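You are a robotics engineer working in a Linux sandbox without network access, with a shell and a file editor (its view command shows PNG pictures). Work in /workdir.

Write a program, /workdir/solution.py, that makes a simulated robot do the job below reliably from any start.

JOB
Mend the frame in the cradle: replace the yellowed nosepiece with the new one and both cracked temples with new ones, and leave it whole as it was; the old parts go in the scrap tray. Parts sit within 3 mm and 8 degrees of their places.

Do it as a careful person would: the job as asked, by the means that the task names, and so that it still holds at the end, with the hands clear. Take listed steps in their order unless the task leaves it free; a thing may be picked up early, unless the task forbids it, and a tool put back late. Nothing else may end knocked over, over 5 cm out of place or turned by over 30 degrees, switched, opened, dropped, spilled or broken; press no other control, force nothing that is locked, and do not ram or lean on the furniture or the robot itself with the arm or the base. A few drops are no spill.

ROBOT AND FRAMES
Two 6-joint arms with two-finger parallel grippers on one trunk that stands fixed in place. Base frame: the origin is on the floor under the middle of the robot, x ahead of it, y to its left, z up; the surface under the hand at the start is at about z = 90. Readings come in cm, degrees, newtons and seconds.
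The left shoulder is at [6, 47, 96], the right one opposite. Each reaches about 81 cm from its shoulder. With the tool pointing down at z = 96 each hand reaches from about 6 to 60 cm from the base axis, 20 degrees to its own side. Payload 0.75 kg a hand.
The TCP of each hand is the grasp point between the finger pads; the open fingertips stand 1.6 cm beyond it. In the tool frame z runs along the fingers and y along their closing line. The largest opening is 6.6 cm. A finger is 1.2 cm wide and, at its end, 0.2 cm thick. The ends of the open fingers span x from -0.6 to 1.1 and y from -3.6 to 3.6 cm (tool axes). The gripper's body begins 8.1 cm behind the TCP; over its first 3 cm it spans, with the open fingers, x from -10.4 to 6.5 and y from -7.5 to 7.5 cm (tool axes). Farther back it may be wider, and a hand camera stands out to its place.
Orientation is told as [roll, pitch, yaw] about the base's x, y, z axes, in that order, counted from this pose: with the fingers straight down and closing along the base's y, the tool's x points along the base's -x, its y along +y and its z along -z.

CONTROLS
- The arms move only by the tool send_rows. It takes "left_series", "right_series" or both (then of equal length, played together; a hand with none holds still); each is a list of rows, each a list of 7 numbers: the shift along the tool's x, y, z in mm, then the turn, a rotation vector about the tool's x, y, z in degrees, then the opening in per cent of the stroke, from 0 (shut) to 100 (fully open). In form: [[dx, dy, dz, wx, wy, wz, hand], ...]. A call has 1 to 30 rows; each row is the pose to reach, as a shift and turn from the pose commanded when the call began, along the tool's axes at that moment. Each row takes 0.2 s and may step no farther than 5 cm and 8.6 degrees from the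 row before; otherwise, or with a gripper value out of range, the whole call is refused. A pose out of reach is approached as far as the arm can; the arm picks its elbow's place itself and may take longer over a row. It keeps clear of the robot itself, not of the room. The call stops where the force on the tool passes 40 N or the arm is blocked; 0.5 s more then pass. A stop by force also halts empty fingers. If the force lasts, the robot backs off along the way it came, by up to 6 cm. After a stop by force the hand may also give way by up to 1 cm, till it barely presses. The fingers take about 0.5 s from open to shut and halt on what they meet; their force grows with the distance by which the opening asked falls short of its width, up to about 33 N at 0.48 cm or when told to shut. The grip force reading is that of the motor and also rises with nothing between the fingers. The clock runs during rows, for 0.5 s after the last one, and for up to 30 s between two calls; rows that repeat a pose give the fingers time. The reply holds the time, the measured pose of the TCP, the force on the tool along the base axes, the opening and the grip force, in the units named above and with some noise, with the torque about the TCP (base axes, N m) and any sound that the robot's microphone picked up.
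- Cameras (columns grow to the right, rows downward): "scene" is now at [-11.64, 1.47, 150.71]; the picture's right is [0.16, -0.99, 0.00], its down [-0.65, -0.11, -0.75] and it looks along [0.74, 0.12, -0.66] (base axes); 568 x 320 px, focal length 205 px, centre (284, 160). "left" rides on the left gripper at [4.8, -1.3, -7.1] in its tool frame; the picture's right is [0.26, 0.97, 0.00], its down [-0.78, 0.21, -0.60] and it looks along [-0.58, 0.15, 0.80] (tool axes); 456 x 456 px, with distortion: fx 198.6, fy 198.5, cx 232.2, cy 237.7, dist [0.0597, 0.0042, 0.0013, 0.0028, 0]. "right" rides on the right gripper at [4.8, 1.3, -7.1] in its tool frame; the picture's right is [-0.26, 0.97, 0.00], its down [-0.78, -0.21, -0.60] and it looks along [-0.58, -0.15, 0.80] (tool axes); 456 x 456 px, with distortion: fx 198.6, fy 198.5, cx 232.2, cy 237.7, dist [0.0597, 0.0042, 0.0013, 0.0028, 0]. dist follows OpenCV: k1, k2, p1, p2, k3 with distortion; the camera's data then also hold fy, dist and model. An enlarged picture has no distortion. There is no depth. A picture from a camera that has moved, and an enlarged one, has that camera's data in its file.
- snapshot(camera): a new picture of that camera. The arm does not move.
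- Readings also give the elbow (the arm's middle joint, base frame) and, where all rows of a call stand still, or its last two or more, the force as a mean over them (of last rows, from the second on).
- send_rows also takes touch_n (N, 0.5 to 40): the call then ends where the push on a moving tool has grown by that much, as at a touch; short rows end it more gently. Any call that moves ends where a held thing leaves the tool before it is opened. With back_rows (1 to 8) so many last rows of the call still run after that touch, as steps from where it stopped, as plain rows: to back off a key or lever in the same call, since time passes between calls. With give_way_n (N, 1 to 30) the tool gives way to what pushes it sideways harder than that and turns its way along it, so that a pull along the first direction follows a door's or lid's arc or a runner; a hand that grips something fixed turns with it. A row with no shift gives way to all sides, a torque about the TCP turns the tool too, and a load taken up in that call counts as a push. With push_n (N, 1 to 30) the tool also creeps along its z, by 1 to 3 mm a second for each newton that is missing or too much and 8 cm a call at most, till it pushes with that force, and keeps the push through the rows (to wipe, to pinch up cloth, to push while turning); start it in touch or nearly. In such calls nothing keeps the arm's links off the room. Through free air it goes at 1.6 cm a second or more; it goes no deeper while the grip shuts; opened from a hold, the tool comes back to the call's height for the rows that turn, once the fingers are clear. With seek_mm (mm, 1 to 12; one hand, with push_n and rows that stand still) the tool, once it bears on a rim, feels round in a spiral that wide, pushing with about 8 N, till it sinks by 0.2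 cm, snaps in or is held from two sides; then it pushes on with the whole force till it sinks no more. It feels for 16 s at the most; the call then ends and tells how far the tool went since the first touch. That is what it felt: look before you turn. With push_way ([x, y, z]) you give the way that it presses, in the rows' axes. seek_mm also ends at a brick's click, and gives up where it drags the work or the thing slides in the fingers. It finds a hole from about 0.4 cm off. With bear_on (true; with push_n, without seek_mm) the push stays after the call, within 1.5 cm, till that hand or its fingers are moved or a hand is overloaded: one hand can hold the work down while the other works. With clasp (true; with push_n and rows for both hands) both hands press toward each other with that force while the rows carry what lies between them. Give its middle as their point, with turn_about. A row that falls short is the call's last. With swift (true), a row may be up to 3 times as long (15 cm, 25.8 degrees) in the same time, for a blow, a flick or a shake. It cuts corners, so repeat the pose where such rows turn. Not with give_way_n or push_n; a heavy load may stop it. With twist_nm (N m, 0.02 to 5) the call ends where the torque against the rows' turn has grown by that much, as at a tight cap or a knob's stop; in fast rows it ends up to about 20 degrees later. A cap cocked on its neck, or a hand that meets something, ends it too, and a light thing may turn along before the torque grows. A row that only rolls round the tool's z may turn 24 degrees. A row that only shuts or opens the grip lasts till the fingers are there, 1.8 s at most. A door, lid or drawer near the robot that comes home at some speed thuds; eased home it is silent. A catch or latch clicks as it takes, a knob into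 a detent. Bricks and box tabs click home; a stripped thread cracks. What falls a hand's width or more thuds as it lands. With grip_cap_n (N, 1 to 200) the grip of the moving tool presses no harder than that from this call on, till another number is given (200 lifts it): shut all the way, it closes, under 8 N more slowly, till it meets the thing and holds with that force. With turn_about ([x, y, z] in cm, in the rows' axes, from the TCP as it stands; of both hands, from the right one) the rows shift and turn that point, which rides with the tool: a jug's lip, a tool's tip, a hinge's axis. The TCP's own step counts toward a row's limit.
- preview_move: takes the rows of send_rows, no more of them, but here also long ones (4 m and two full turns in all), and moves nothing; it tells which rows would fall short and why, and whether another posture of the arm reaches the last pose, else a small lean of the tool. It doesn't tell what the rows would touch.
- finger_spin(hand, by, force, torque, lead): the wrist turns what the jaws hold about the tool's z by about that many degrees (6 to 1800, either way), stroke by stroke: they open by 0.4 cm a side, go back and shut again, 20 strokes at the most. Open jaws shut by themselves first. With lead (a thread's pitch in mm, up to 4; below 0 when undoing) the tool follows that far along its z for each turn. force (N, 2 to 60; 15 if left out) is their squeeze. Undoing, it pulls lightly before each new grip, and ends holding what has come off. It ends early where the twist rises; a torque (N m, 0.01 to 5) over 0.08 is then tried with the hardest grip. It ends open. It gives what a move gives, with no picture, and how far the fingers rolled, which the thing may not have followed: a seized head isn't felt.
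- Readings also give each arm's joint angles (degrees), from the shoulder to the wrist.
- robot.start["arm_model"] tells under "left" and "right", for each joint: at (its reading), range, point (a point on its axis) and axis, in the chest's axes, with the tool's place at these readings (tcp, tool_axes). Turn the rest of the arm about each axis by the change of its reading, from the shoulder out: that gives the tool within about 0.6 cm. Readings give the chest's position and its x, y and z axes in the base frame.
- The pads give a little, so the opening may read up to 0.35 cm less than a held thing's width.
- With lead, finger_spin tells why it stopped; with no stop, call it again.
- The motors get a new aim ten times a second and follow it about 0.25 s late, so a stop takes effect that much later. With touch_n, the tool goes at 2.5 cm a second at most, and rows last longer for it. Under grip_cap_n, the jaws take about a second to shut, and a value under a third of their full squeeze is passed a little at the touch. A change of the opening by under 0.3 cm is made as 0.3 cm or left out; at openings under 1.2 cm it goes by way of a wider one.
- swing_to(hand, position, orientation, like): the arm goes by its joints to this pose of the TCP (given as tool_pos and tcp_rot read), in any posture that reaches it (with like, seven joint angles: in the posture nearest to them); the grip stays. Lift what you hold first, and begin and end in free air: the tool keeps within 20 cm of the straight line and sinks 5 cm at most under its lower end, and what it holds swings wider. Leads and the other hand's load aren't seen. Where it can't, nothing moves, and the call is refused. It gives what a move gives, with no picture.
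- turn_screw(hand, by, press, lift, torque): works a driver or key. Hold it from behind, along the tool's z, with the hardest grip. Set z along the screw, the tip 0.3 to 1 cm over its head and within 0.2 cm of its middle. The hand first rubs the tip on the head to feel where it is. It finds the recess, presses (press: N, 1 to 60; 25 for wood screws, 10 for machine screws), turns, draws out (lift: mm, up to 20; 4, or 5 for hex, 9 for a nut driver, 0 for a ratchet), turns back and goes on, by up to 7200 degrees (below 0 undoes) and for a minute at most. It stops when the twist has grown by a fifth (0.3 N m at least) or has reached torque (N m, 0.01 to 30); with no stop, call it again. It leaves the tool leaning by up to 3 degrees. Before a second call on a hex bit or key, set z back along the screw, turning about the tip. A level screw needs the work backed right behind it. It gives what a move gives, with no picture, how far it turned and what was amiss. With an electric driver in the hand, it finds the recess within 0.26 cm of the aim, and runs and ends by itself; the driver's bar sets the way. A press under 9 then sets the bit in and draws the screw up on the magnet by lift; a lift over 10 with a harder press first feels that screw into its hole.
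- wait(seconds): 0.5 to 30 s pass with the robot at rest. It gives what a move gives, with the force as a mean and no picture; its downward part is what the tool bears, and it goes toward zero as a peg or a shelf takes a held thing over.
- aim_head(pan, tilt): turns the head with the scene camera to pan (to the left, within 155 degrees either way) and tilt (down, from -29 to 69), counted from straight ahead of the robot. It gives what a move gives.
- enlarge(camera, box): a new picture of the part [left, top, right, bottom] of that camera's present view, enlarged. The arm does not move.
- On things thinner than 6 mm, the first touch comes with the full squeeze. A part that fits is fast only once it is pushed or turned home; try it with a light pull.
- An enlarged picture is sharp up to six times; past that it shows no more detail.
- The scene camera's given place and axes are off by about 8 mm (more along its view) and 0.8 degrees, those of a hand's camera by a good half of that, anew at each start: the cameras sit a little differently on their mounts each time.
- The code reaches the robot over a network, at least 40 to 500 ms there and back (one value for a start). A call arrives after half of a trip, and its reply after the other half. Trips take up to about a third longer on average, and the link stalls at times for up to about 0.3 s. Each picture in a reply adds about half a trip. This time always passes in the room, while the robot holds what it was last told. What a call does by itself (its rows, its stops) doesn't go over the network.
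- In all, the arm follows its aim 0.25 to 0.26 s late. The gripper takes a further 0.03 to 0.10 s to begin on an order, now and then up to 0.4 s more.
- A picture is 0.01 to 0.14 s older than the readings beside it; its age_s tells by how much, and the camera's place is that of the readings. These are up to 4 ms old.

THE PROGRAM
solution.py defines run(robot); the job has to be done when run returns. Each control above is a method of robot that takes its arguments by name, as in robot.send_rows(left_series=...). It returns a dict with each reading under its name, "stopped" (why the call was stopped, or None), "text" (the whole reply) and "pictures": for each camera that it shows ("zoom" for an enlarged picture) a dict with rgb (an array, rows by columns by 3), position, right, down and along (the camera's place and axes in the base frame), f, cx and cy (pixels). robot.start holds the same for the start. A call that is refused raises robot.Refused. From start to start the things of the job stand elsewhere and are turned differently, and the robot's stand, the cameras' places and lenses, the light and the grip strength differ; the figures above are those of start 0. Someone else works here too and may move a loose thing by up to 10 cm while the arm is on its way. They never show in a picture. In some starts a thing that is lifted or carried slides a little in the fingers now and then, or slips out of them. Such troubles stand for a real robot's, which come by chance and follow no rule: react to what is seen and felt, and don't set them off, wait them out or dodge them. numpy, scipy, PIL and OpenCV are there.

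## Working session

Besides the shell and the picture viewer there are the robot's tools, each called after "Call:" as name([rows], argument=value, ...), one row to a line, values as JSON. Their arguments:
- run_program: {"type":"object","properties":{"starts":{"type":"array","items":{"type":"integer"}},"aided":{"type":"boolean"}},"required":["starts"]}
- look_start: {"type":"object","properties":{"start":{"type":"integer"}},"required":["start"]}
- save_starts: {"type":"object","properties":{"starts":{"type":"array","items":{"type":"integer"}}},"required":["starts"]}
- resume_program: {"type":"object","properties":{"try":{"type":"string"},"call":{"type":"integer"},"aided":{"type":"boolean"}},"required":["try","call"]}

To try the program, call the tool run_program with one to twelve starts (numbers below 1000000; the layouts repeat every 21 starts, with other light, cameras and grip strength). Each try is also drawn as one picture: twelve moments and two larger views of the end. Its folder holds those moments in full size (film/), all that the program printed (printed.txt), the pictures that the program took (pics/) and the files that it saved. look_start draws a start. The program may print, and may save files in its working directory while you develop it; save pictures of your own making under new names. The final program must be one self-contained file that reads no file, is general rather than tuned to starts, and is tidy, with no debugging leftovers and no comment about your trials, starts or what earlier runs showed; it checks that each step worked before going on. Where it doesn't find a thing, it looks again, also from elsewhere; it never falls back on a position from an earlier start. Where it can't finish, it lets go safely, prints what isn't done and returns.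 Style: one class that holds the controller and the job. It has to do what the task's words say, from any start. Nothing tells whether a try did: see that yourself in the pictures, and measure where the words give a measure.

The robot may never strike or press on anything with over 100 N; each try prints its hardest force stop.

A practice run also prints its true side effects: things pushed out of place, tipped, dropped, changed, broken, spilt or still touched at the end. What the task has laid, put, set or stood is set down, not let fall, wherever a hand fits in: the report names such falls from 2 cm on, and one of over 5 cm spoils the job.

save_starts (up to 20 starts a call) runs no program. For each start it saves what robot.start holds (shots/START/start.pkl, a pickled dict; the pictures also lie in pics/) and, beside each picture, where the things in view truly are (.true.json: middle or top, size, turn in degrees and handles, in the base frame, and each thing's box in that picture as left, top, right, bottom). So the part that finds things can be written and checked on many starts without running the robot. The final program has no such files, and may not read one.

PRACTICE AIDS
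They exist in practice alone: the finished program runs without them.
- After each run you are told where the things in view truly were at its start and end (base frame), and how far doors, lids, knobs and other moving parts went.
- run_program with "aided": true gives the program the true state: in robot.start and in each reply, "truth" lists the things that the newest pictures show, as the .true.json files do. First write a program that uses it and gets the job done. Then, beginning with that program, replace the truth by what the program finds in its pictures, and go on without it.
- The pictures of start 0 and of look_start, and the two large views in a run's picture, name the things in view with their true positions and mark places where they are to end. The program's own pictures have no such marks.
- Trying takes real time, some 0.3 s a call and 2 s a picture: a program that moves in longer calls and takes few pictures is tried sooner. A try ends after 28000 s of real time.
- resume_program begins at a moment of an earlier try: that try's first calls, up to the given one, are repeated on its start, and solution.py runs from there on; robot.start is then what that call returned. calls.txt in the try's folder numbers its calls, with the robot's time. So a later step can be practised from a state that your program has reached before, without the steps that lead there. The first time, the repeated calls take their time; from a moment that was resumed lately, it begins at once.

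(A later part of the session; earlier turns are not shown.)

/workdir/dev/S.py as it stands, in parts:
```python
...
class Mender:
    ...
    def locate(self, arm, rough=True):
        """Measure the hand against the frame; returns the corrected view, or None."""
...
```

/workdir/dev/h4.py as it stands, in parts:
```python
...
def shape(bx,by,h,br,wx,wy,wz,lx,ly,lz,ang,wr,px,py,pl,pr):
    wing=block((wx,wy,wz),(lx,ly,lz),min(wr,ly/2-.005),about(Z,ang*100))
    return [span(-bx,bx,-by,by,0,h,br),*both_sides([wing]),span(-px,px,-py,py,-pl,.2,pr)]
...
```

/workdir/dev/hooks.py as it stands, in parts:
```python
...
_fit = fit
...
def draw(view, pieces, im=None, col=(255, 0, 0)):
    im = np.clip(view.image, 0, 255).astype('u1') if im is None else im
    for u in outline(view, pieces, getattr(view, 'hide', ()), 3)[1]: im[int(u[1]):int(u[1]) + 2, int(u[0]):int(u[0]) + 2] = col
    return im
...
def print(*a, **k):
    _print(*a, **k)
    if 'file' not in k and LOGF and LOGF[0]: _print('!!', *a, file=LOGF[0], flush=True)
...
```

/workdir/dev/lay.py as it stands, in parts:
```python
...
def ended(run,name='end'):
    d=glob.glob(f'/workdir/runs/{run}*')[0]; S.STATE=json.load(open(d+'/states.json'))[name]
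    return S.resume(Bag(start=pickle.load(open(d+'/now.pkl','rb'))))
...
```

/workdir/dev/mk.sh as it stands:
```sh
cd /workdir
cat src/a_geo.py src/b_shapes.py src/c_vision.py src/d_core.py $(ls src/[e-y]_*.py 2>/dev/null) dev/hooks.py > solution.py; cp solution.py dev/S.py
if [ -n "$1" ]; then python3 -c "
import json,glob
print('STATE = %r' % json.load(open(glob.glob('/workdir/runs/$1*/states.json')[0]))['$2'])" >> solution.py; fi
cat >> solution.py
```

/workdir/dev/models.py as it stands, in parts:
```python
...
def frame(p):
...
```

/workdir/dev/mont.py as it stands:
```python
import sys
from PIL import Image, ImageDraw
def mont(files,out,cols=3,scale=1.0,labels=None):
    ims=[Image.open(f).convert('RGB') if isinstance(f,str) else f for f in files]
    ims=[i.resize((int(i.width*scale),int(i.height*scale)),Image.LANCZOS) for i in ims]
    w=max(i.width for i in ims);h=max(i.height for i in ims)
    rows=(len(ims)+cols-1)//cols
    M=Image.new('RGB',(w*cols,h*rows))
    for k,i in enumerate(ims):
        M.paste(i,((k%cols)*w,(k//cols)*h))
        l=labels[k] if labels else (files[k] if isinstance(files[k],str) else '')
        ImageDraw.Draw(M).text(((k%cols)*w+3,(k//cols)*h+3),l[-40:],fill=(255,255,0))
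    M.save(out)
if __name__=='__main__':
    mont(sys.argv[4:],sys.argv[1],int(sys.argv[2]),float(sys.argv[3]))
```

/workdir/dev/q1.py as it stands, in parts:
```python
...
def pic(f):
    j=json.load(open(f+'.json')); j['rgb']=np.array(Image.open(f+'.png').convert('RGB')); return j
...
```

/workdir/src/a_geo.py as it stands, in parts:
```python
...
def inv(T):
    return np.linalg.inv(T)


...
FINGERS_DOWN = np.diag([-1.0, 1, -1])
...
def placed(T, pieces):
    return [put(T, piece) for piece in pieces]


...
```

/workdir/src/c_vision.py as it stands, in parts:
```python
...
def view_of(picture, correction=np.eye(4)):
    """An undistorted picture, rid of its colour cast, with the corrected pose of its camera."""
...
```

Call:
run_program(starts=[84,86,87,89,90,92,95,99,100,103])

```text
start 84: the program ran to its end; ended at 591 s after 313 calls; force stops 0; side effects: none; picture: runs/041_start84/film.png
truly, at the start (base frame, cm): glasses front middle [40.0, -1.0, 91.8], turned -90.0 degrees; new nosepiece middle [49.3, -25.4, 90.6], turned 81.0 degrees; new temple middle [39.6, -15.3, 97.9], turned -103.0 degrees; new temple middle [38.5, -19.9, 97.9], turned -103.0 degrees; yellowed nosepiece middle [40.1, -1.0, 92.6], turned -90.0 degrees; cracked temple middle [39.9, 5.3, 98.9], turned -90.0 degrees; cracked temple middle [39.9, -7.4, 98.9], turned -90.0 degrees; scrap tray top [39.5, 17.5, 90.4], turned -90.0 degrees; spares board middle [35.6, -16.8, 91.7], turned -103.0 degrees; scrap tray middle [39.5, 17.5, 91.7], turned -90.0 degrees; blue round glasses left temple middle [55.4, -14.5, 92.9], turned to 0.0 degrees (shut 85.0, open 0.0); optical screwdriver middle [54.7, 17.4, 90.5], turned -84.0 degrees; glasses middle [62.0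, -22.0, 92.5], turned 0.0 degrees; job tray middle [62.0, -14.0, 92.1], turned 0.0 degrees; right bench top drawer middle [41.6, -2.0, 77.3], slid to -0.0 (shut 0.0, open 29.0); blue round glasses right temple middle [68.6, -14.5, 92.9], turned to 0.0 degrees (shut 85.0, open 0.0)
truly, at the end (base frame, cm): glasses front middle [40.0, -1.0, 91.8], turned -89.0 degrees; new temple middle [39.8, 5.4, 98.9], turned -91.0 degrees; new temple middle [39.9, -7.4, 98.9], turned -89.0 degrees; cracked temple middle [39.7, 17.0, 90.6], turned 74.0 degrees; cracked temple middle [39.9, 19.6, 90.9], turned -140.0 degrees; scrap tray top [39.5, 17.3, 90.4], turned -90.0 degrees; spares board middle [35.5, -16.8, 91.7], turned -104.0 degrees; scrap tray middle [39.5, 17.3, 91.7], turned -90.0 degrees; black glasses case lid middle [57.0, 36.0, 94.6], turned to -0.0 degrees (shut 0.0, open 105.0); glasses case middle [57.0, 36.0, 91.4], turned -90.0 degrees; glasses middle [54.0, 57.4, 92.1], turned -84.0 degrees; optical screwdriver middle [54.7, 17.4, 90.5], turned -84.0 degrees
truly, parts that move: blue round glasses left temple turns from 85 (shut) to 0 (open) degrees: 0 at the start, 0 to 0 on the way, 0 at the end; right bench top drawer slides from 0 (shut) to 290 (open) mm: -0 at the start, -0 to -0 on the way, -0 at the end; blue round glasses right temple turns from 85 (shut) to 0 (open) degrees: 0 at the start, 0 to 0 on the way, 0 at the end; black glasses case lid turns from 0 (shut) to 105 (open) degrees: -0 at the start, -0 to -0 on the way, -0 at the end; right bench third drawer slides from 0 (shut) to 290 (open) mm: 0 at the start, 0 to 0 on the way, 0 at the end; nose pad pliers arm turns from 0 (shut) to 25 (open) degrees: -0 at the start, -0 to -0 on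 the way, -0 at the end; frame warmer mode dial turns from 0 (shut) to 100 (open) degrees: 0 at the start, 0 to 0 on the way, 0 at the end

start 86: the program ran to its end; ended at 557 s after 418 calls; force stops 0; side effects: none; picture: runs/041_start86/film.png
truly, at the start (base frame, cm): glasses front middle [40.0, 19.0, 91.8], turned -90.0 degrees; new temple middle [44.5, 2.5, 97.9], turned -82.0 degrees; new temple middle [45.2, -2.2, 97.9], turned -82.0 degrees; yellowed nosepiece middle [40.2, 19.0, 92.6], turned -90.0 degrees; cracked temple middle [39.9, 25.4, 98.9], turned -90.0 degrees; cracked temple middle [39.9, 12.7, 98.9], turned -90.0 degrees; scrap tray top [39.5, 37.5, 90.4], turned -90.0 degrees; scrap tray middle [39.5, 37.5, 91.7], turned -90.0 degrees; optical screwdriver middle [54.7, 37.4, 90.5], turned -84.0 degrees; black glasses case lid middle [57.0, 56.0, 94.6], turned to -0.0 degrees (shut 0.0, open 105.0); glasses case middle [57.0, 56.0, 91.4], turned -90.0 degrees
truly, at the end (base frame, cm): glasses front middle [40.0, 18.9, 91.8], turned -90.0 degrees; new nosepiece middle [40.2, 18.9, 92.6], turned -90.0 degrees; new temple middle [39.9, 25.3, 98.9], turned -90.0 degrees; new temple middle [39.9, 12.6, 98.9], turned -91.0 degrees; yellowed nosepiece middle [35.4, 36.9, 91.1], turned 114.0 degrees; cracked temple middle [40.1, 38.8, 90.6], turned 168.0 degrees; cracked temple middle [40.5, 39.9, 90.6], turned 152.0 degrees; scrap tray top [39.5, 37.5, 90.4], turned -90.0 degrees; scrap tray middle [39.5, 37.5, 91.7], turned -90.0 degrees; optical screwdriver middle [54.7, 37.4, 90.5], turned -84.0 degrees; black glasses case lid middle [57.0, 56.0, 94.6], turned to -0.0 degrees (shut 0.0, open 105.0)
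truly, parts that move: black glasses case lid turns from 0 (shut) to 105 (open) degrees: -0 at the start, -0 to -0 on the way, -0 at the end; right bench top drawer slides from 0 (shut) to 290 (open) mm: -0 at the start, -0 to -0 on the way, -0 at the end; blue round glasses left temple turns from 85 (shut) to 0 (open) degrees: 0 at the start, 0 to 0 on the way, 0 at the end; right bench third drawer slides from 0 (shut) to 290 (open) mm: 0 at the start, 0 to 0 on the way, 0 at the end; blue round glasses right temple turns from 85 (shut) to 0 (open) degrees: 0 at the start, 0 to 0 on the way, 0 at the end; nose pad pliers arm turns from 0 (shut) to 25 (open) degrees: -0 at the start, -0 to -0 on the way, -0 at the end; frame warmer mode dial turns from 0 (shut) to 100 (open) degrees: 0 at the start, 0 to 0 on the way, 0 at the end
the right hand doesn't get to its place

start 87: the program ran to its end; ended at 526 s after 313 calls; force stops 0; side effects: none; picture: runs/041_start87/film.png
truly, at the start (base frame, cm): glasses front middle [40.0, -1.0, 91.8], turned -90.0 degrees; new nosepiece middle [29.0, -25.9, 90.6], turned -151.0 degrees; new temple middle [47.2, -18.2, 97.9], turned -94.0 degrees; new temple middle [46.9, -22.9, 97.9], turned -94.0 degrees; yellowed nosepiece middle [40.1, -1.0, 92.6], turned -90.0 degrees; cracked temple middle [39.9, 5.3, 98.9], turned -90.0 degrees; cracked temple middle [39.9, -7.4, 98.9], turned -90.0 degrees; scrap tray top [39.5, 17.5, 90.4], turned -90.0 degrees; scrap tray middle [39.5, 17.5, 91.7], turned -90.0 degrees; optical screwdriver middle [54.7, 17.4, 90.5], turned -84.0 degrees; spares board middle [43.5, -20.3, 91.7], turned -94.0 degrees; right bench top drawer middle [41.6, -2.0,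 77.3], slid to -0.0 (shut 0.0, open 29.0); nose pad pliers middle [64.7, 8.1, 90.5], turned 80.0 degrees; nose pad pliers arm middle [66.7, 7.4, 90.5], turned to -0.0 degrees (shut 0.0, open 25.0); job tray middle [62.0, -14.0, 92.1], turned 0.0 degrees; black glasses case lid middle [57.0, 36.0, 94.6], turned to -0.0 degrees (shut 0.0, open 105.0)
truly, at the end (base frame, cm): glasses front middle [40.0, -1.1, 91.8], turned -90.0 degrees; new nosepiece middle [40.2, -1.1, 92.6], turned -90.0 degrees; new temple middle [39.9, 5.3, 98.9], turned -91.0 degrees; new temple middle [39.9, -7.4, 98.9], turned -89.0 degrees; yellowed nosepiece middle [35.8, 15.9, 91.0], turned -102.0 degrees; cracked temple middle [39.9, 17.5, 90.6], turned 76.0 degrees; cracked temple middle [40.0, 20.0, 90.9], turned -141.0 degrees; scrap tray top [39.5, 17.5, 90.4], turned -90.0 degrees; scrap tray middle [39.5, 17.5, 91.7], turned -90.0 degrees; spares board middle [43.5, -20.4, 91.7], turned -94.0 degrees; black glasses case lid middle [57.0, 36.0, 94.6], turned to -0.0 degrees (shut 0.0, open 105.0); glasses case middle [57.0, 36.0, 91.4], turned -90.0 degrees; glasses middle [54.0, 57.4, 92.1], turned -84.0 degrees
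truly, parts that move: right bench top drawer slides from 0 (shut) to 290 (open) mm: -0 at the start, -0 to -0 on the way, -0 at the end; nose pad pliers arm turns from 0 (shut) to 25 (open) degrees: -0 at the start, -0 to -0 on the way, -0 at the end; black glasses case lid turns from 0 (shut) to 105 (open) degrees: -0 at the start, -0 to -0 on the way, -0 at the end; blue round glasses left temple turns from 85 (shut) to 0 (open) degrees: 0 at the start, 0 to 0 on the way, 0 at the end; right bench third drawer slides from 0 (shut) to 290 (open) mm: 0 at the start, 0 to 0 on the way, 0 at the end; frame warmer mode dial turns from 0 (shut) to 100 (open) degrees: 0 at the start, 0 to 0 on the way, 0 at the end; blue round glasses right temple turns from 85 (shut) to 0 (open) degrees: 0 at the start, 0 to 0 on the way, 0 at the end

start 89: the program ran to its end; ended at 496 s after 318 calls; force stops 0; side effects: none; picture: runs/041_start89/film.png
truly, at the start (base frame, cm): glasses front middle [40.0, -1.0, 91.8], turned -90.0 degrees; new nosepiece middle [30.0, -17.0, 90.6], turned 85.0 degrees; new temple middle [43.7, -19.7, 97.9], turned -94.0 degrees; new temple middle [43.3, -24.5, 97.9], turned -94.0 degrees; cracked temple middle [39.9, 5.4, 98.9], turned -90.0 degrees; cracked temple middle [39.9, -7.3, 98.9], turned -90.0 degrees; scrap tray top [39.5, 17.5, 90.4], turned -90.0 degrees; scrap tray middle [39.5, 17.5, 91.7], turned -90.0 degrees; optical screwdriver middle [54.7, 17.4, 90.5], turned -84.0 degrees; right bench top drawer middle [41.6, -2.0, 77.3], slid to -0.0 (shut 0.0, open 29.0); spares board middle [39.9, -21.8, 91.7], turned -94.0 degrees; blue round glasses left temple middle [55.4, -14.5, 92.9], turned to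 0.0 degrees (shut 85.0, open 0.0); nose pad pliers middle [64.7, 8.1, 90.5], turned 80.0 degrees; black glasses case lid middle [57.0, 36.0, 94.6], turned to -0.0 degrees (shut 0.0, open 105.0); nose pad pliers arm middle [66.7, 7.4, 90.5], turned to -0.0 degrees (shut 0.0, open 25.0)
truly, at the end (base frame, cm): glasses front middle [39.9, -1.0, 91.8], turned -90.0 degrees; new nosepiece middle [40.1, -1.0, 92.6], turned -90.0 degrees; new temple middle [39.8, 5.3, 98.9], turned -90.0 degrees; new temple middle [39.8, -7.4, 98.9], turned -90.0 degrees; cracked temple middle [41.3, 16.5, 90.6], turned 148.0 degrees; cracked temple middle [40.6, 19.1, 90.9], turned -138.0 degrees; scrap tray top [39.5, 17.0, 90.4], turned -90.0 degrees; spares board middle [39.9, -21.8, 91.7], turned -94.0 degrees; scrap tray middle [39.5, 17.0, 91.7], turned -90.0 degrees; black glasses case lid middle [57.0, 36.0, 94.6], turned to -0.0 degrees (shut 0.0, open 105.0); glasses case middle [57.0, 36.0, 91.4], turned -90.0 degrees; glasses middle [54.0, 57.4, 92.1], turned -84.0 degrees; optical screwdriver middle [54.7, 17.4, 90.5], turned -84.0 degrees; blue round glasses left temple middle [55.4, -14.5, 92.9], turned to 0.0 degrees (shut 85.0, open 0.0)
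truly, parts that move: right bench top drawer slides from 0 (shut) to 290 (open) mm: -0 at the start, -0 to -0 on the way, -0 at the end; blue round glasses left temple turns from 85 (shut) to 0 (open) degrees: 0 at the start, 0 to 0 on the way, 0 at the end; black glasses case lid turns from 0 (shut) to 105 (open) degrees: -0 at the start, -0 to -0 on the way, -0 at the end; nose pad pliers arm turns from 0 (shut) to 25 (open) degrees: -0 at the start, -0 to -0 on the way, -0 at the end; right bench third drawer slides from 0 (shut) to 290 (open) mm: 0 at the start, 0 to 0 on the way, 0 at the end; blue round glasses right temple turns from 85 (shut) to 0 (open) degrees: 0 at the start, 0 to 0 on the way, 0 at the end; frame warmer mode dial turns from 0 (shut) to 100 (open) degrees: 0 at the start, 0 to 0 on the way, 0 at the end

start 90: the program ran to its end; ended at 241 s after 107 calls; force stops 0; side effects: none; picture: runs/041_start90/film.png
truly, at the start (base frame, cm): glasses front middle [45.0, 19.0, 91.8], turned -90.0 degrees; new nosepiece middle [35.3, 17.3, 90.6], turned -32.0 degrees; new temple middle [44.8, 0.5, 97.9], turned -84.0 degrees; cracked temple middle [44.9, 25.4, 98.9], turned -90.0 degrees; cracked temple middle [44.9, 12.7, 98.9], turned -90.0 degrees; scrap tray top [44.5, 37.5, 90.4], turned -90.0 degrees; scrap tray middle [44.5, 37.5, 91.7], turned -90.0 degrees; spares board middle [41.0, 2.5, 91.7], turned -84.0 degrees; optical screwdriver middle [59.7, 37.4, 90.5], turned -84.0 degrees
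truly, at the end (base frame, cm): glasses front middle [45.0, 19.0, 91.8], turned -90.0 degrees; new nosepiece middle [35.3, 17.3, 90.6], turned -32.0 degrees; new temple middle [44.8, 0.5, 97.9], turned -84.0 degrees; yellowed nosepiece middle [45.1, 19.0, 92.6], turned -90.0 degrees; cracked temple middle [44.5, 36.6, 90.6], turned -41.0 degrees; cracked temple middle [44.9, 12.6, 98.9], turned -90.0 degrees; scrap tray top [44.5, 37.5, 90.4], turned -90.0 degrees; scrap tray middle [44.5, 37.5, 91.7], turned -90.0 degrees; optical screwdriver middle [59.7, 37.4, 90.5], turned -84.0 degrees
truly, parts that move: right bench top drawer slides from 0 (shut) to 290 (open) mm: -0 at the start, -0 to -0 on the way, -0 at the end; blue round glasses left temple turns from 85 (shut) to 0 (open) degrees: 0 at the start, 0 to 0 on the way, 0 at the end; right bench third drawer slides from 0 (shut) to 290 (open) mm: 0 at the start, 0 to 0 on the way, 0 at the end; blue round glasses right temple turns from 85 (shut) to 0 (open) degrees: 0 at the start, 0 to 0 on the way, 0 at the end; nose pad pliers arm turns from 0 (shut) to 25 (open) degrees: -0 at the start, -0 to -0 on the way, -0 at the end; black glasses case lid turns from 0 (shut) to 105 (open) degrees: -0 at the start, -0 to -0 on the way, -0 at the end; frame warmer mode dial turns from 0 (shut) to 100 (open) degrees: 0 at the start, 0 to 0 on the way, 0 at the end
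row 2 steps farther than a row can; nothing moved
row 2 steps farther than a row can; nothing moved
row 2 steps farther than a row can; nothing moved
row 2 steps farther than a row can; nothing moved

start 92: the program ran to its end; ended at 590 s after 338 calls; force stops 0; side effects: none; picture: runs/041_start92/film.png
truly, at the start (base frame, cm): glasses front middle [40.0, 9.0, 91.8], turned -90.0 degrees; new nosepiece middle [47.4, 13.5, 90.6], turned -134.0 degrees; new temple middle [42.3, -7.7, 97.9], turned -79.0 degrees; new temple middle [43.2, -12.4, 97.9], turned -79.0 degrees; cracked temple middle [39.9, 15.4, 98.9], turned -90.0 degrees; cracked temple middle [39.9, 2.7, 98.9], turned -90.0 degrees; scrap tray top [39.5, 27.5, 90.4], turned -90.0 degrees; scrap tray middle [39.5, 27.5, 91.7], turned -90.0 degrees; optical screwdriver middle [54.7, 27.4, 90.5], turned -84.0 degrees; right bench top drawer middle [41.6, 8.0, 77.3], slid to -0.0 (shut 0.0, open 29.0); spares board middle [39.3, -10.7, 91.7], turned -79.0 degrees; black glasses case lid middle [57.0, 46.0, 94.6], turned to -0.0 degrees (shut 0.0, open 105.0); blue round glasses left temple middle [55.4, -4.5, 92.9], turned to 0.0 degrees (shut 85.0, open 0.0); nose pad pliers middle [64.7, 18.1, 90.5], turned 80.0 degrees; glasses case middle [57.0, 46.0, 91.4], turned -90.0 degrees; nose pad pliers arm middle [66.7, 17.4, 90.5], turned to -0.0 degrees (shut 0.0, open 25.0)
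truly, at the end (base frame, cm): glasses front middle [40.0, 9.1, 91.8], turned -90.0 degrees; new nosepiece middle [40.2, 9.1, 92.6], turned -90.0 degrees; new temple middle [39.9, 15.4, 98.9], turned -90.0 degrees; new temple middle [39.9, 2.7, 98.9], turned -89.0 degrees; cracked temple middle [40.2, 26.9, 90.6], turned 74.0 degrees; cracked temple middle [39.2, 25.0, 91.0], turned 74.0 degrees; scrap tray top [39.6, 27.2, 90.4], turned -90.0 degrees; scrap tray middle [39.6, 27.2, 91.7], turned -90.0 degrees; black glasses case lid middle [57.0, 46.0, 94.6], turned to -0.0 degrees (shut 0.0, open 105.0); spares board middle [39.1, -10.7, 91.7], turned -79.0 degrees; optical screwdriver middle [54.7, 27.4, 90.5], turned -84.0 degrees; glasses case middle [57.0, 46.0, 91.4], turned -90.0 degrees
truly, parts that move: right bench top drawer slides from 0 (shut) to 290 (open) mm: -0 at the start, -0 to -0 on the way, -0 at the end; black glasses case lid turns from 0 (shut) to 105 (open) degrees: -0 at the start, -0 to -0 on the way, -0 at the end; blue round glasses left temple turns from 85 (shut) to 0 (open) degrees: 0 at the start, 0 to 0 on the way, 0 at the end; nose pad pliers arm turns from 0 (shut) to 25 (open) degrees: -0 at the start, -0 to -0 on the way, -0 at the end; right bench third drawer slides from 0 (shut) to 290 (open) mm: 0 at the start, 0 to 0 on the way, 0 at the end; blue round glasses right temple turns from 85 (shut) to 0 (open) degrees: 0 at the start, 0 to 0 on the way, 0 at the end; frame warmer mode dial turns from 0 (shut) to 100 (open) degrees: 0 at the start, 0 to 0 on the way, 0 at the end

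start 95: the program ran to its end; ended at 160 s after 77 calls; force stops 0; side effects: none; picture: runs/041_start95/film.png
truly, at the start (base frame, cm): glasses front middle [40.0, -1.0, 91.8], turned -90.0 degrees; new nosepiece middle [48.1, -14.2, 90.6], turned -94.0 degrees; new temple middle [40.3, -17.2, 97.9], turned -97.0 degrees; new temple middle [39.7, -22.0, 97.9], turned -97.0 degrees; yellowed nosepiece middle [40.2, -1.0, 92.6], turned -90.0 degrees; cracked temple middle [39.9, 5.4, 98.9], turned -90.0 degrees; cracked temple middle [39.9, -7.3, 98.9], turned -90.0 degrees; scrap tray top [39.5, 17.5, 90.4], turned -90.0 degrees; spares board middle [36.5, -19.2, 91.7], turned -97.0 degrees; scrap tray middle [39.5, 17.5, 91.7], turned -90.0 degrees; blue round glasses left temple middle [55.4, -14.5, 92.9], turned to 0.0 degrees (shut 85.0, open 0.0); optical screwdriver middle [54.7, 17.4, 90.5], turned -84.0 degrees; glasses middle [62.0, -22.0, 92.5], turned 0.0 degrees; job tray middle [62.0, -14.0, 92.1], turned 0.0 degrees; right bench top drawer middle [41.6, -2.0, 77.3], slid to -0.0 (shut 0.0, open 29.0); blue round glasses right temple middle [68.6, -14.5, 92.9], turned to 0.0 degrees (shut 85.0, open 0.0)
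truly, at the end (base frame, cm): glasses front middle [40.0, -1.0, 91.8], turned -90.0 degrees; new nosepiece middle [48.1, -14.2, 90.6], turned -94.0 degrees; new temple middle [40.3, -17.2, 97.9], turned -97.0 degrees; new temple middle [39.7, -22.0, 97.9], turned -97.0 degrees; yellowed nosepiece middle [40.2, -1.0, 92.6], turned -90.0 degrees; cracked temple middle [39.9, 5.4, 98.9], turned -90.0 degrees; cracked temple middle [39.9, -7.3, 98.9], turned -90.0 degrees; scrap tray top [39.5, 17.5, 90.4], turned -90.0 degrees; spares board middle [36.5, -19.2, 91.7], turned -97.0 degrees; scrap tray middle [39.5, 17.5, 91.7], turned -90.0 degrees; black glasses case lid middle [57.0, 36.0, 94.6], turned to -0.0 degrees (shut 0.0, open 105.0); glasses case middle [57.0, 36.0, 91.4], turned -90.0 degrees; glasses middle [54.0, 57.4, 92.1], turned -84.0 degrees; optical screwdriver middle [54.7, 17.4, 90.5], turned -84.0 degrees
truly, parts that move: blue round glasses left temple turns from 85 (shut) to 0 (open) degrees: 0 at the start, 0 to 0 on the way, 0 at the end; right bench top drawer slides from 0 (shut) to 290 (open) mm: -0 at the start, -0 to -0 on the way, -0 at the end; blue round glasses right temple turns from 85 (shut) to 0 (open) degrees: 0 at the start, 0 to 0 on the way, 0 at the end; black glasses case lid turns from 0 (shut) to 105 (open) degrees: -0 at the start, -0 to -0 on the way, -0 at the end; right bench third drawer slides from 0 (shut) to 290 (open) mm: 0 at the start, 0 to 0 on the way, 0 at the end; nose pad pliers arm turns from 0 (shut) to 25 (open) degrees: -0 at the start, -0 to -0 on the way, -0 at the end; frame warmer mode dial turns from 0 (shut) to 100 (open) degrees: 0 at the start, 0 to 0 on the way, 0 at the end
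the left hand's camera doesn't find the frame
the left hand's camera doesn't find the frame
the left hand's camera doesn't find the frame
the left hand's camera doesn't find the frame

start 99: the program ran to its end; ended at 560 s after 325 calls; force stops 0; side effects: none; picture: runs/041_start99/film.png
truly, at the start (base frame, cm): glasses front middle [40.0, -1.0, 91.8], turned -90.0 degrees; new nosepiece middle [50.2, -11.6, 90.6], turned 72.0 degrees; new temple middle [39.1, -15.1, 97.9], turned -83.0 degrees; new temple middle [39.7, -19.8, 97.9], turned -83.0 degrees; yellowed nosepiece middle [40.1, -1.0, 92.6], turned -90.0 degrees; cracked temple middle [39.9, 5.3, 98.9], turned -90.0 degrees; cracked temple middle [39.9, -7.4, 98.9], turned -90.0 degrees; scrap tray top [39.5, 17.5, 90.4], turned -90.0 degrees; spares board middle [35.9, -17.9, 91.7], turned -83.0 degrees; scrap tray middle [39.5, 17.5, 91.7], turned -90.0 degrees; blue round glasses left temple middle [55.4, -14.5, 92.9], turned to 0.0 degrees (shut 85.0, open 0.0); optical screwdriver middle [54.7, 17.4, 90.5], turned -84.0 degrees; glasses middle [62.0, -22.0, 92.5], turned 0.0 degrees; job tray middle [62.0, -14.0, 92.1], turned 0.0 degrees; right bench top drawer middle [41.6, -2.0, 77.3], slid to -0.0 (shut 0.0, open 29.0); blue round glasses right temple middle [68.6, -14.5, 92.9], turned to 0.0 degrees (shut 85.0, open 0.0)
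truly, at the end (base frame, cm): glasses front middle [40.0, -0.9, 91.8], turned -91.0 degrees; new temple middle [39.9, 5.4, 98.9], turned -91.0 degrees; new temple middle [39.8, -7.3, 98.9], turned -90.0 degrees; cracked temple middle [40.2, 17.3, 90.6], turned 77.0 degrees; cracked temple middle [39.2, 14.9, 90.9], turned 74.0 degrees; scrap tray top [39.5, 17.5, 90.4], turned -90.0 degrees; spares board middle [35.8, -18.0, 91.7], turned -83.0 degrees; scrap tray middle [39.5, 17.5, 91.7], turned -90.0 degrees; black glasses case lid middle [57.0, 36.0, 94.6], turned to -0.0 degrees (shut 0.0, open 105.0); glasses case middle [57.0, 36.0, 91.4], turned -90.0 degrees; glasses middle [54.0, 57.4, 92.1], turned -84.0 degrees; optical screwdriver middle [54.7, 17.4, 90.5], turned -84.0 degrees
truly, parts that move: blue round glasses left temple turns from 85 (shut) to 0 (open) degrees: 0 at the start, 0 to 0 on the way, 0 at the end; right bench top drawer slides from 0 (shut) to 290 (open) mm: -0 at the start, -0 to -0 on the way, -0 at the end; blue round glasses right temple turns from 85 (shut) to 0 (open) degrees: 0 at the start, 0 to 0 on the way, 0 at the end; black glasses case lid turns from 0 (shut) to 105 (open) degrees: -0 at the start, -0 to -0 on the way, -0 at the end; right bench third drawer slides from 0 (shut) to 290 (open) mm: 0 at the start, 0 to 0 on the way, 0 at the end; nose pad pliers arm turns from 0 (shut) to 25 (open) degrees: -0 at the start, -0 to -0 on the way, -0 at the end; frame warmer mode dial turns from 0 (shut) to 100 (open) degrees: 0 at the start, 0 to 0 on the way, 0 at the end

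start 100: the program ran to its end; ended at 148 s after 78 calls; force stops 0; side effects: none; picture: runs/041_start100/film.png
truly, at the start (base frame, cm): glasses front middle [40.0, -1.0, 91.8], turned -90.0 degrees; new temple middle [39.8, -16.1, 97.9], turned -69.0 degrees; new temple middle [41.5, -20.6, 97.9], turned -69.0 degrees; yellowed nosepiece middle [40.2, -1.0, 92.6], turned -90.0 degrees; cracked temple middle [39.9, 5.4, 98.9], turned -90.0 degrees; cracked temple middle [39.9, -7.3, 98.9], turned -90.0 degrees; scrap tray top [39.5, 17.5, 90.4], turned -90.0 degrees; scrap tray middle [39.5, 17.5, 91.7], turned -90.0 degrees; optical screwdriver middle [54.7, 17.4, 90.5], turned -84.0 degrees; spares board middle [37.3, -19.7, 91.7], turned -69.0 degrees; right bench top drawer middle [41.6, -2.0, 77.3], slid to -0.0 (shut 0.0, open 29.0); black glasses case lid middle [57.0, 36.0, 94.6], turned to -0.0 degrees (shut 0.0, open 105.0); blue round glasses left temple middle [55.4, -14.5, 92.9], turned to 0.0 degrees (shut 85.0, open 0.0); nose pad pliers middle [64.7, 8.1, 90.5], turned 80.0 degrees; glasses case middle [57.0, 36.0, 91.4], turned -90.0 degrees
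truly, at the end (base frame, cm): glasses front middle [40.0, -1.0, 91.8], turned -90.0 degrees; new nosepiece middle [46.8, -8.9, 90.6], turned -175.0 degrees; new temple middle [39.8, -16.1, 97.9], turned -69.0 degrees; new temple middle [41.5, -20.6, 97.9], turned -69.0 degrees; yellowed nosepiece middle [40.2, -1.0, 92.6], turned -90.0 degrees; cracked temple middle [39.9, 5.4, 98.9], turned -90.0 degrees; cracked temple middle [39.9, -7.3, 98.9], turned -90.0 degrees; scrap tray top [39.5, 17.5, 90.4], turned -90.0 degrees; spares board middle [37.3, -19.7, 91.7], turned -69.0 degrees; scrap tray middle [39.5, 17.5, 91.7], turned -90.0 degrees; black glasses case lid middle [57.0, 36.0, 94.6], turned to -0.0 degrees (shut 0.0, open 105.0); glasses case middle [57.0, 36.0, 91.4], turned -90.0 degrees
truly, parts that move: right bench top drawer slides from 0 (shut) to 290 (open) mm: -0 at the start, -0 to -0 on the way, -0 at the end; black glasses case lid turns from 0 (shut) to 105 (open) degrees: -0 at the start, -0 to -0 on the way, -0 at the end; blue round glasses left temple turns from 85 (shut) to 0 (open) degrees: 0 at the start, 0 to 0 on the way, 0 at the end; right bench third drawer slides from 0 (shut) to 290 (open) mm: 0 at the start, 0 to 0 on the way, 0 at the end; nose pad pliers arm turns from 0 (shut) to 25 (open) degrees: -0 at the start, -0 to -0 on the way, -0 at the end; frame warmer mode dial turns from 0 (shut) to 100 (open) degrees: 0 at the start, 0 to 0 on the way, 0 at the end
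the left hand's camera doesn't find the frame
the left hand's camera doesn't find the frame
the left hand's camera doesn't find the frame
the left hand's camera doesn't find the frame

start 103: the program ran to its end; ended at 649 s after 328 calls; force stops 0; side effects: none; picture: runs/041_start103/film.png
truly, at the start (base frame, cm): glasses front middle [40.0, 9.0, 91.8], turned -90.0 degrees; new temple middle [40.2, -10.1, 97.9], turned -98.0 degrees; new temple middle [39.6, -14.8, 97.9], turned -98.0 degrees; yellowed nosepiece middle [40.2, 9.0, 92.6], turned -90.0 degrees; cracked temple middle [39.9, 15.4, 98.9], turned -90.0 degrees; cracked temple middle [39.9, 2.7, 98.9], turned -90.0 degrees; scrap tray top [39.5, 27.5, 90.4], turned -90.0 degrees; scrap tray middle [39.5, 27.5, 91.7], turned -90.0 degrees; spares board middle [36.4, -12.0, 91.7], turned -98.0 degrees; optical screwdriver middle [54.7, 27.4, 90.5], turned -84.0 degrees; blue round glasses left temple middle [55.4, -4.5, 92.9], turned to 0.0 degrees (shut 85.0, open 0.0); black glasses case lid middle [57.0, 46.0, 94.6], turned to -0.0 degrees (shut 0.0, open 105.0); glasses case middle [57.0, 46.0, 91.4], turned -90.0 degrees; nose pad pliers middle [64.7, 18.1, 90.5], turned 80.0 degrees; glasses middle [62.0, -12.0, 92.5], turned 0.0 degrees; right bench top drawer middle [41.6, 8.0, 77.3], slid to -0.0 (shut 0.0, open 29.0)
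truly, at the end (base frame, cm): glasses front middle [40.0, 9.1, 91.8], turned -89.0 degrees; new temple middle [39.8, 15.4, 98.9], turned -89.0 degrees; new temple middle [40.0, 2.7, 98.9], turned -89.0 degrees; yellowed nosepiece middle [35.3, 27.8, 91.2], turned -68.0 degrees; cracked temple middle [39.1, 27.8, 90.6], turned -96.0 degrees; cracked temple middle [39.5, 25.4, 90.9], turned 42.0 degrees; scrap tray top [39.3, 28.0, 90.4], turned -89.0 degrees; scrap tray middle [39.3, 28.0, 91.7], turned -89.0 degrees; spares board middle [36.4, -12.1, 91.7], turned -99.0 degrees; black glasses case lid middle [57.0, 46.0, 94.6], turned to -0.0 degrees (shut 0.0, open 105.0); optical screwdriver middle [54.7, 27.4, 90.5], turned -84.0 degrees; glasses case middle [57.0, 46.0, 91.4], turned -90.0 degrees
truly, parts that move: blue round glasses left temple turns from 85 (shut) to 0 (open) degrees: 0 at the start, 0 to 0 on the way, 0 at the end; black glasses case lid turns from 0 (shut) to 105 (open) degrees: -0 at the start, -0 to -0 on the way, -0 at the end; right bench top drawer slides from 0 (shut) to 290 (open) mm: -0 at the start, -0 to -0 on the way, -0 at the end; nose pad pliers arm turns from 0 (shut) to 25 (open) degrees: -0 at the start, -0 to -0 on the way, -0 at the end; blue round glasses right temple turns from 85 (shut) to 0 (open) degrees: 0 at the start, 0 to 0 on the way, 0 at the end; right bench third drawer slides from 0 (shut) to 290 (open) mm: 0 at the start, 0 to 0 on the way, 0 at the end; frame warmer mode dial turns from 0 (shut) to 100 (open) degrees: 0 at the start, 0 to 0 on the way, 0 at the end
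```

```bash
cd /workdir; python3 dev/rep.py 41 | cut -c1-480; sed -n '1,26p' runs/041_start95/log.txt | cut -c1-150; cd runs/041_start95; ls pics | grep png | tr '\n' ' ' | cut -c1-600; python3 ../../dev/mont.py /tmp/m.png 4 0.6 $(ls pics/*zoom.png | sed -n '11,18p')
```

```text
041_start100 |pull:l,lv1.2 [!! the left hand's camera doesn't find the frame] |pull:l,lv1.2 [!! the left hand's camera doesn't find the frame] |pull:l,lv1.2 [!! the left hand's camera doesn't find the frame] |pull:l,lv1.2 [!! the left hand's camera doesn't find the frame] END 78 calls cpu 30
041_start103 |pull:l,lv1.2 g0.73 pop@4 drop0.7 |pull:l,lv1.4 g0.66 pop@-16 drop1.0 |pull:l,lv1.9 g2.13 pop@10 drop0.3 g1.61 |pick#165 aside g1.71 |pick#182 ins(4)#217 snap@-15 g0.8 |pick#245 snap@-9 ins(4)#277 g0.32 |pick#293 snap@-3 ins(4)#326 END 328 calls cpu 54
041_start84 |pull:l,lv1.2 g0.73 pop@8 drop0.8 |pull:l,lv1.3 g0.65 pop@-13 drop0.8 |pull:l,lv1.9 g2.11 pop@6 drop0.4 g1.74 |pick#148 aside g1.79 |pick#166 ins(4)#196 snap@-18 g0.31 |pick#229 snap@-6 ins(4)#262 g0.31 |pick#274 snap@-12 ins(4)#311 END 313 calls cpu 47
041_start86 |pull:l,lv1.9 g0.79 pop@-21 drop0.8 |pull:l,lv1.4 [!! the right hand doesn't get to its place] |pull:l,lv1.4 g0.73 pop@-16 drop0.9 |pull:l,lv1.6 g2.08 pop@-24 drop0.7 (no nosepiece#184) (no nosepiece#195) (no nosepiece#204) (no nosepiece#206) (no nosepiece#215) (no nosepiece#217) (no nosepiece#226) (no nosepiece#235) (no nosepiece#237) (no nosepiece#239) (no nosepiece#243) (no nosepiece#249) g1.76 |pick#263 ins(5)#306 snap@-15 g0.32 |pick#335 snap@-9 ins(4)#369 g0
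041_start87 |pull:l,lv1.2 g0.74 pop@-12 drop0.9 |pull:l,lv1.4 g0.67 pop@6 drop0.8 |pull:l,lv2.1 g2.16 pop@12 drop-0.0 g1.78 |pick#149 ins(4)#182 snap@-18 g0.34 |pick#212 snap@-12 ins(5)#258 g0.34 |pick#271 snap@-15 ins(4)#311 END 313 calls cpu 37
041_start89 |pull:l,lv1.2 g0.76 pop@6 drop0.9 |pull:l,lv1.3 g0.67 pop@6 (no tray#99) drop1.0 |pull:l,lv2.1 g2.09 pop@8 (no tray#138) drop0.5 g1.82 |pick#155 ins(7)#215 snap@-15 g0.31 |pick#243 snap@-9 ins(4)#273 g0.32 |pick#286 snap@-9 ins(4)#316 END 318 calls cpu 45
041_start90 |pull:l,lv1.9 g0.8 pop@8 drop0.7 |pull:l,lv1.3 [!! row 2 steps farther than a row can; nothing moved] |pull:l,lv1.3 [!! row 2 steps farther than a row can; nothing moved] |pull:l,lv1.3 [!! row 2 steps farther than a row can; nothing moved] |pull:l,lv1.3 [!! row 2 steps farther than a row can; nothing moved] END 107 calls cpu 22
041_start92 |pull:l,lv1.2 g0.75 pop@6 drop0.9 |pull:l,lv1.3 g0.65 pop@-16 drop1.1 |pull:l,lv1.9 g2.14 pop@-30 drop0.4 g1.72 |pick#170 ins(5)#216 snap@-18 g0.75 |pick#249 snap@-12 ins(4)#282 (no temple#291) g0.82 |pick#303 snap@-15 ins(4)#336 END 338 calls cpu 40
041_start95 |pull:l,lv1.2 [!! the left hand's camera doesn't find the frame] |pull:l,lv1.2 [!! the left hand's camera doesn't find the frame] |pull:l,lv1.2 [!! the left hand's camera doesn't find the frame] |pull:l,lv1.2 [!! the left hand's camera doesn't find the frame] END 77 calls cpu 31
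041_start99 |pull:l,lv1.2 g0.74 pop@6 drop0.8 |pull:l,lv1.3 g0.66 pop@4 drop1.2 |pull:l,lv1.9 g2.09 pop@-21 drop0.7 g1.7 |pick#157 aside g1.72 |pick#176 ins(4)#209 snap@-12 g0.31 |pick#241 snap@-12 ins(4)#274 g0.33 |pick#287 snap@-12 ins(4)#323 END 325 calls cpu 51
  calibrate left (0.84, 143) [ 0.57 -0.21 -0.83] [-0.05  0.05  0.05]
  calibrate right (0.97, 150) [ 1.21 -0.15 -0.94] [-0.16  0.03  0.27]
  travel 3 left (26.0 38.0 116.4 | -45 10 0)
  travel 4 right (26.0 -38.0 116.4 | 45 10 -0)
  note 9 frame True 0.74 235 (39.42 -0.53 90.00 | yaw -1 lean 0)
  note 11 spares board True 0.91 151 (35.50 -18.88 90.00 | yaw -7 lean 0)
  note 13 scrap tray True 0.93 180 (39.24 18.28 90.00 | yaw -0 lean 0)
  note 15 new nosepiece True 1.00 48 (47.90 -13.91 90.51 | yaw -4 lean 20)
  clutter [(63, -90, 100, 90), (53, 17, 55, 23), (52, -27, 75, -2), (53, 29, 66, 47)]
  travel 17 left (23.1 2.9 99.8 | -15 60 0)
  locate 18 left True (0.78, 219) [-1.51 -0.01 -0.06]
  travel 19 left (26.0 38.0 116.4 | -45 10 0)
  travel 20 right (22.7 0.4 99.8 | 0 60 0)
  locate 21 right True (0.74, 268) [-1.36  2.16  1.43]
  travel 22 right (26.0 -38.0 116.4 | 45 10 -0)
MARK survey22 call 22 t 38.0 cpu 3
PULL cracked left temple left (40.3 5.2 98.3 | -91 70 0) hold (40.2 3.9 91.8 | 15 50 -170) lever 1.2 gap 1.2 score 1.4
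  travel 24 left (36.4 10.9 100.3 | -91 70 0)
  locate 25 left False (0.52, 142) [0. 0. 0.]
  travel 26 left (36.4 10.4 101.4 | -91 55 0)
  locate 27 left False (0.54, 180) [0. 0. 0.]
  travel 28 left (40.4 10.8 100.3 | -91 70 0)
  locate 29 left False (0.48, 156) [0. 0. 0.]
  travel 30 left (44.4 10.8 100.3 | -91 70 0)
  locate 31 left False (0.5, 119) [0. 0. 0.]
!! the left hand's camera doesn't find the frame
000_left.png 000_right.png 000_scene.png 001_zoom.png 002_zoom.png 007_scene.png 008_zoom.png 009_zoom.png 010_zoom.png 011_zoom.png 012_zoom.png 013_zoom.png 014_zoom.png 015_zoom.png 016_zoom.png 017_zoom.png 020_zoom.png 025_zoom.png 032_zoom.png 034_zoom.png 036_zoom.png 039_zoom.png 049_zoom.png 051_zoom.png 053_zoom.png 056_zoom.png 067_zoom.png 069_zoom.png 071_zoom.png 074_zoom.png 083_zoom.png 085_zoom.png 087_zoom.png 089_zoom.png 
```

View /tmp/m.png

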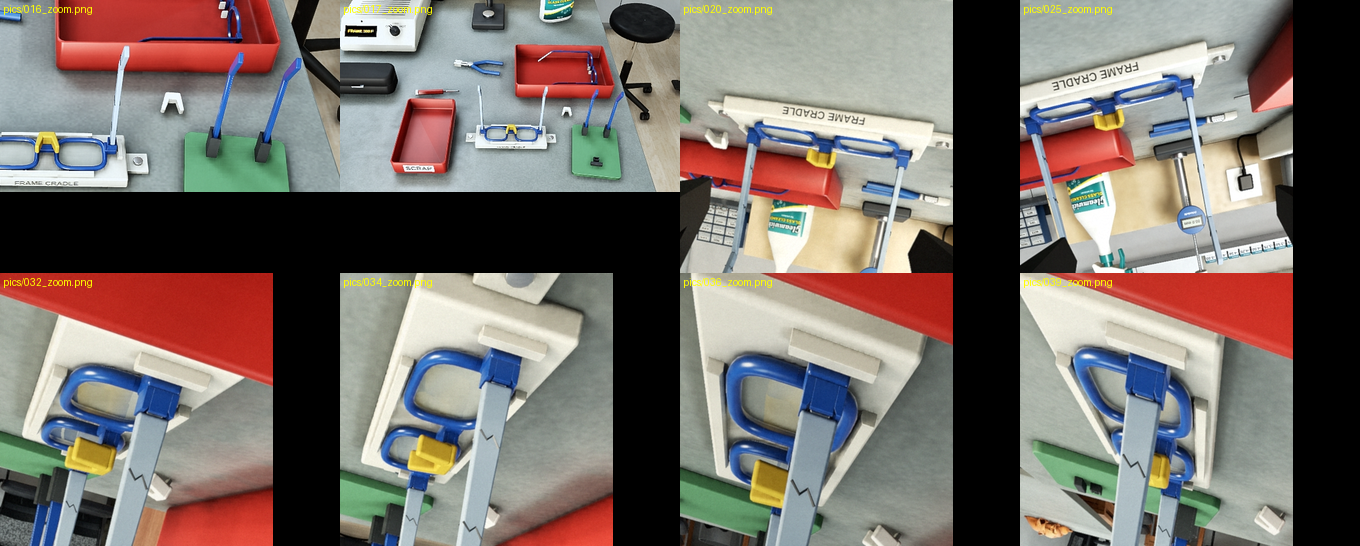

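```bash
cd /workdir/dev; bash mk.sh </dev/null; head -12 q1.py; cat > lo.py <<'E'
from fake import *
def setup(run,mark,f,name,opening=2.2):
    m=ended(run,mark); p=pic(glob.glob(f'/workdir/runs/{run}*')[0]+'/pics/'+f+'_zoom'); a=getattr(m,name)
    T=view_of(p).T@inv(a.camera)
    m.now[name+'_tool_pos']=T[:3,3]; m.now[name+'_tcp_rot']=Rotation.from_matrix(T[:3,:3]@FINGERS_DOWN).as_euler('xyz',degrees=True); m.now[name+'_finger_gap']=opening
    m.enlarge=lambda *k:p
    return m,a
if __name__=='__main__':
    ims=[]; last=[]
    def fit2(pieces,T,views,*a,**k):
        r=S._fit(pieces,T,views,*a,**k); last[:]=[r,views[0],list(views[0].hide),views[0].T]; return r
    S.fit=fit2
    for f in sys.argv[4:]:
        m,a=setup(sys.argv[1],sys.argv[2],f,sys.argv[3]); m.locate(a); r,v,v.hide,v.T=last
        ims.append(draw(v,placed(r.T,m.frame.shape),None,(255,255,0))); print(r.share,r.count)
    im=np.concatenate([np.concatenate(ims[i:i+2],1) for i in range(0,len(ims),2)]); Image.fromarray(im).resize((int(im.shape[1]*1.3),int(im.shape[0]*1.3)),Image.LANCZOS).save('/tmp/m.png')
E
python3 lo.py 041_start95 survey22 left 032 034 036 039
```

```text
from lay import *
def pic(f):
    j=json.load(open(f+'.json')); j['rgb']=np.array(Image.open(f+'.png').convert('RGB')); return j
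if __name__=='__main__':
    ims=[]
    for f in ('runs/026_start2/pics/008_zoom','runs/026_start8/pics/008_zoom'):
        p=pic('/workdir/'+f); v=view_of(p); print({k:x for k,x in p.items() if k!='rgb'})
        size=area(np.concatenate(spectacle_frame().shape)); print(size)
        for q in patches(v,'blue'): print(q.mean(0), area(q)/size)
        ims+=[Image.fromarray(p['rgb']),Image.fromarray((mask(v,'blue')*255).astype('u1')).convert('RGB')]
    from mont import mont; mont(ims,'/tmp/m.png',2,1.3)Traceback (most recent call last):
  File "/workdir/dev/lo.py", line 14, in <module>
    m,a=setup(sys.argv[1],sys.argv[2],f,sys.argv[3]); m.locate(a); r,v,v.hide,v.T=last
                                                      ~~~~~~~~^^^
  File "/workdir/dev/S.py", line 1708, in g
    if after: after(self, r, *a, **k)
              ~~~~~^^^^^^^^^^^^^^^^^^
  File "/workdir/dev/S.py", line 1714, in <lambda>
    after=lambda m, r, a, rough=True: log('  locate', m.ncall, a.name, r is not None, fit.last, put(m.hand(a), FINGERTIP) - a.was))
                                                                                      ^^^^^^^^
AttributeError: 'function' object has no attribute 'last'
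```

View /tmp/m.png

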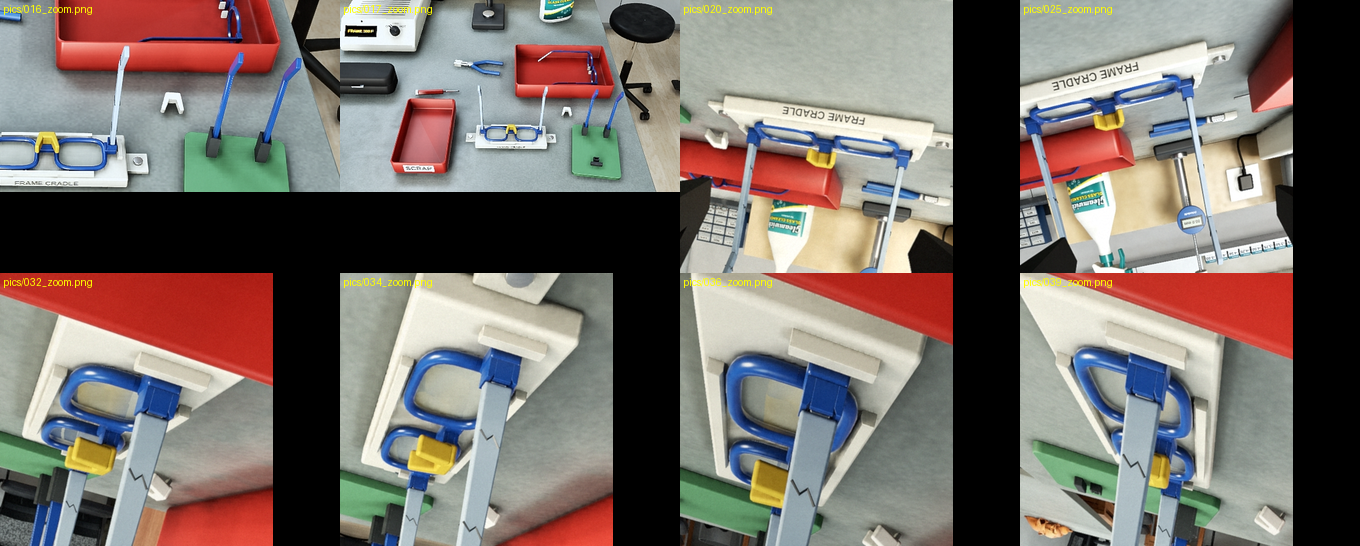

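```bash
cd /workdir/dev; sed -i 's/    S.fit=fit2/    S.fit=fit2; fit2.last=0/' lo.py; python3 lo.py 041_start95 survey22 left 032 034 036 039
```

```text
  locate 22 left False 0 [0. 0. 0.]
0.5147058823529411 140
  locate 22 left False 0 [0. 0. 0.]
0.5402985074626866 181
  locate 22 left False 0 [0. 0. 0.]
0.48307692307692307 157
  locate 22 left False 0 [0. 0. 0.]
0.5021645021645021 116
```

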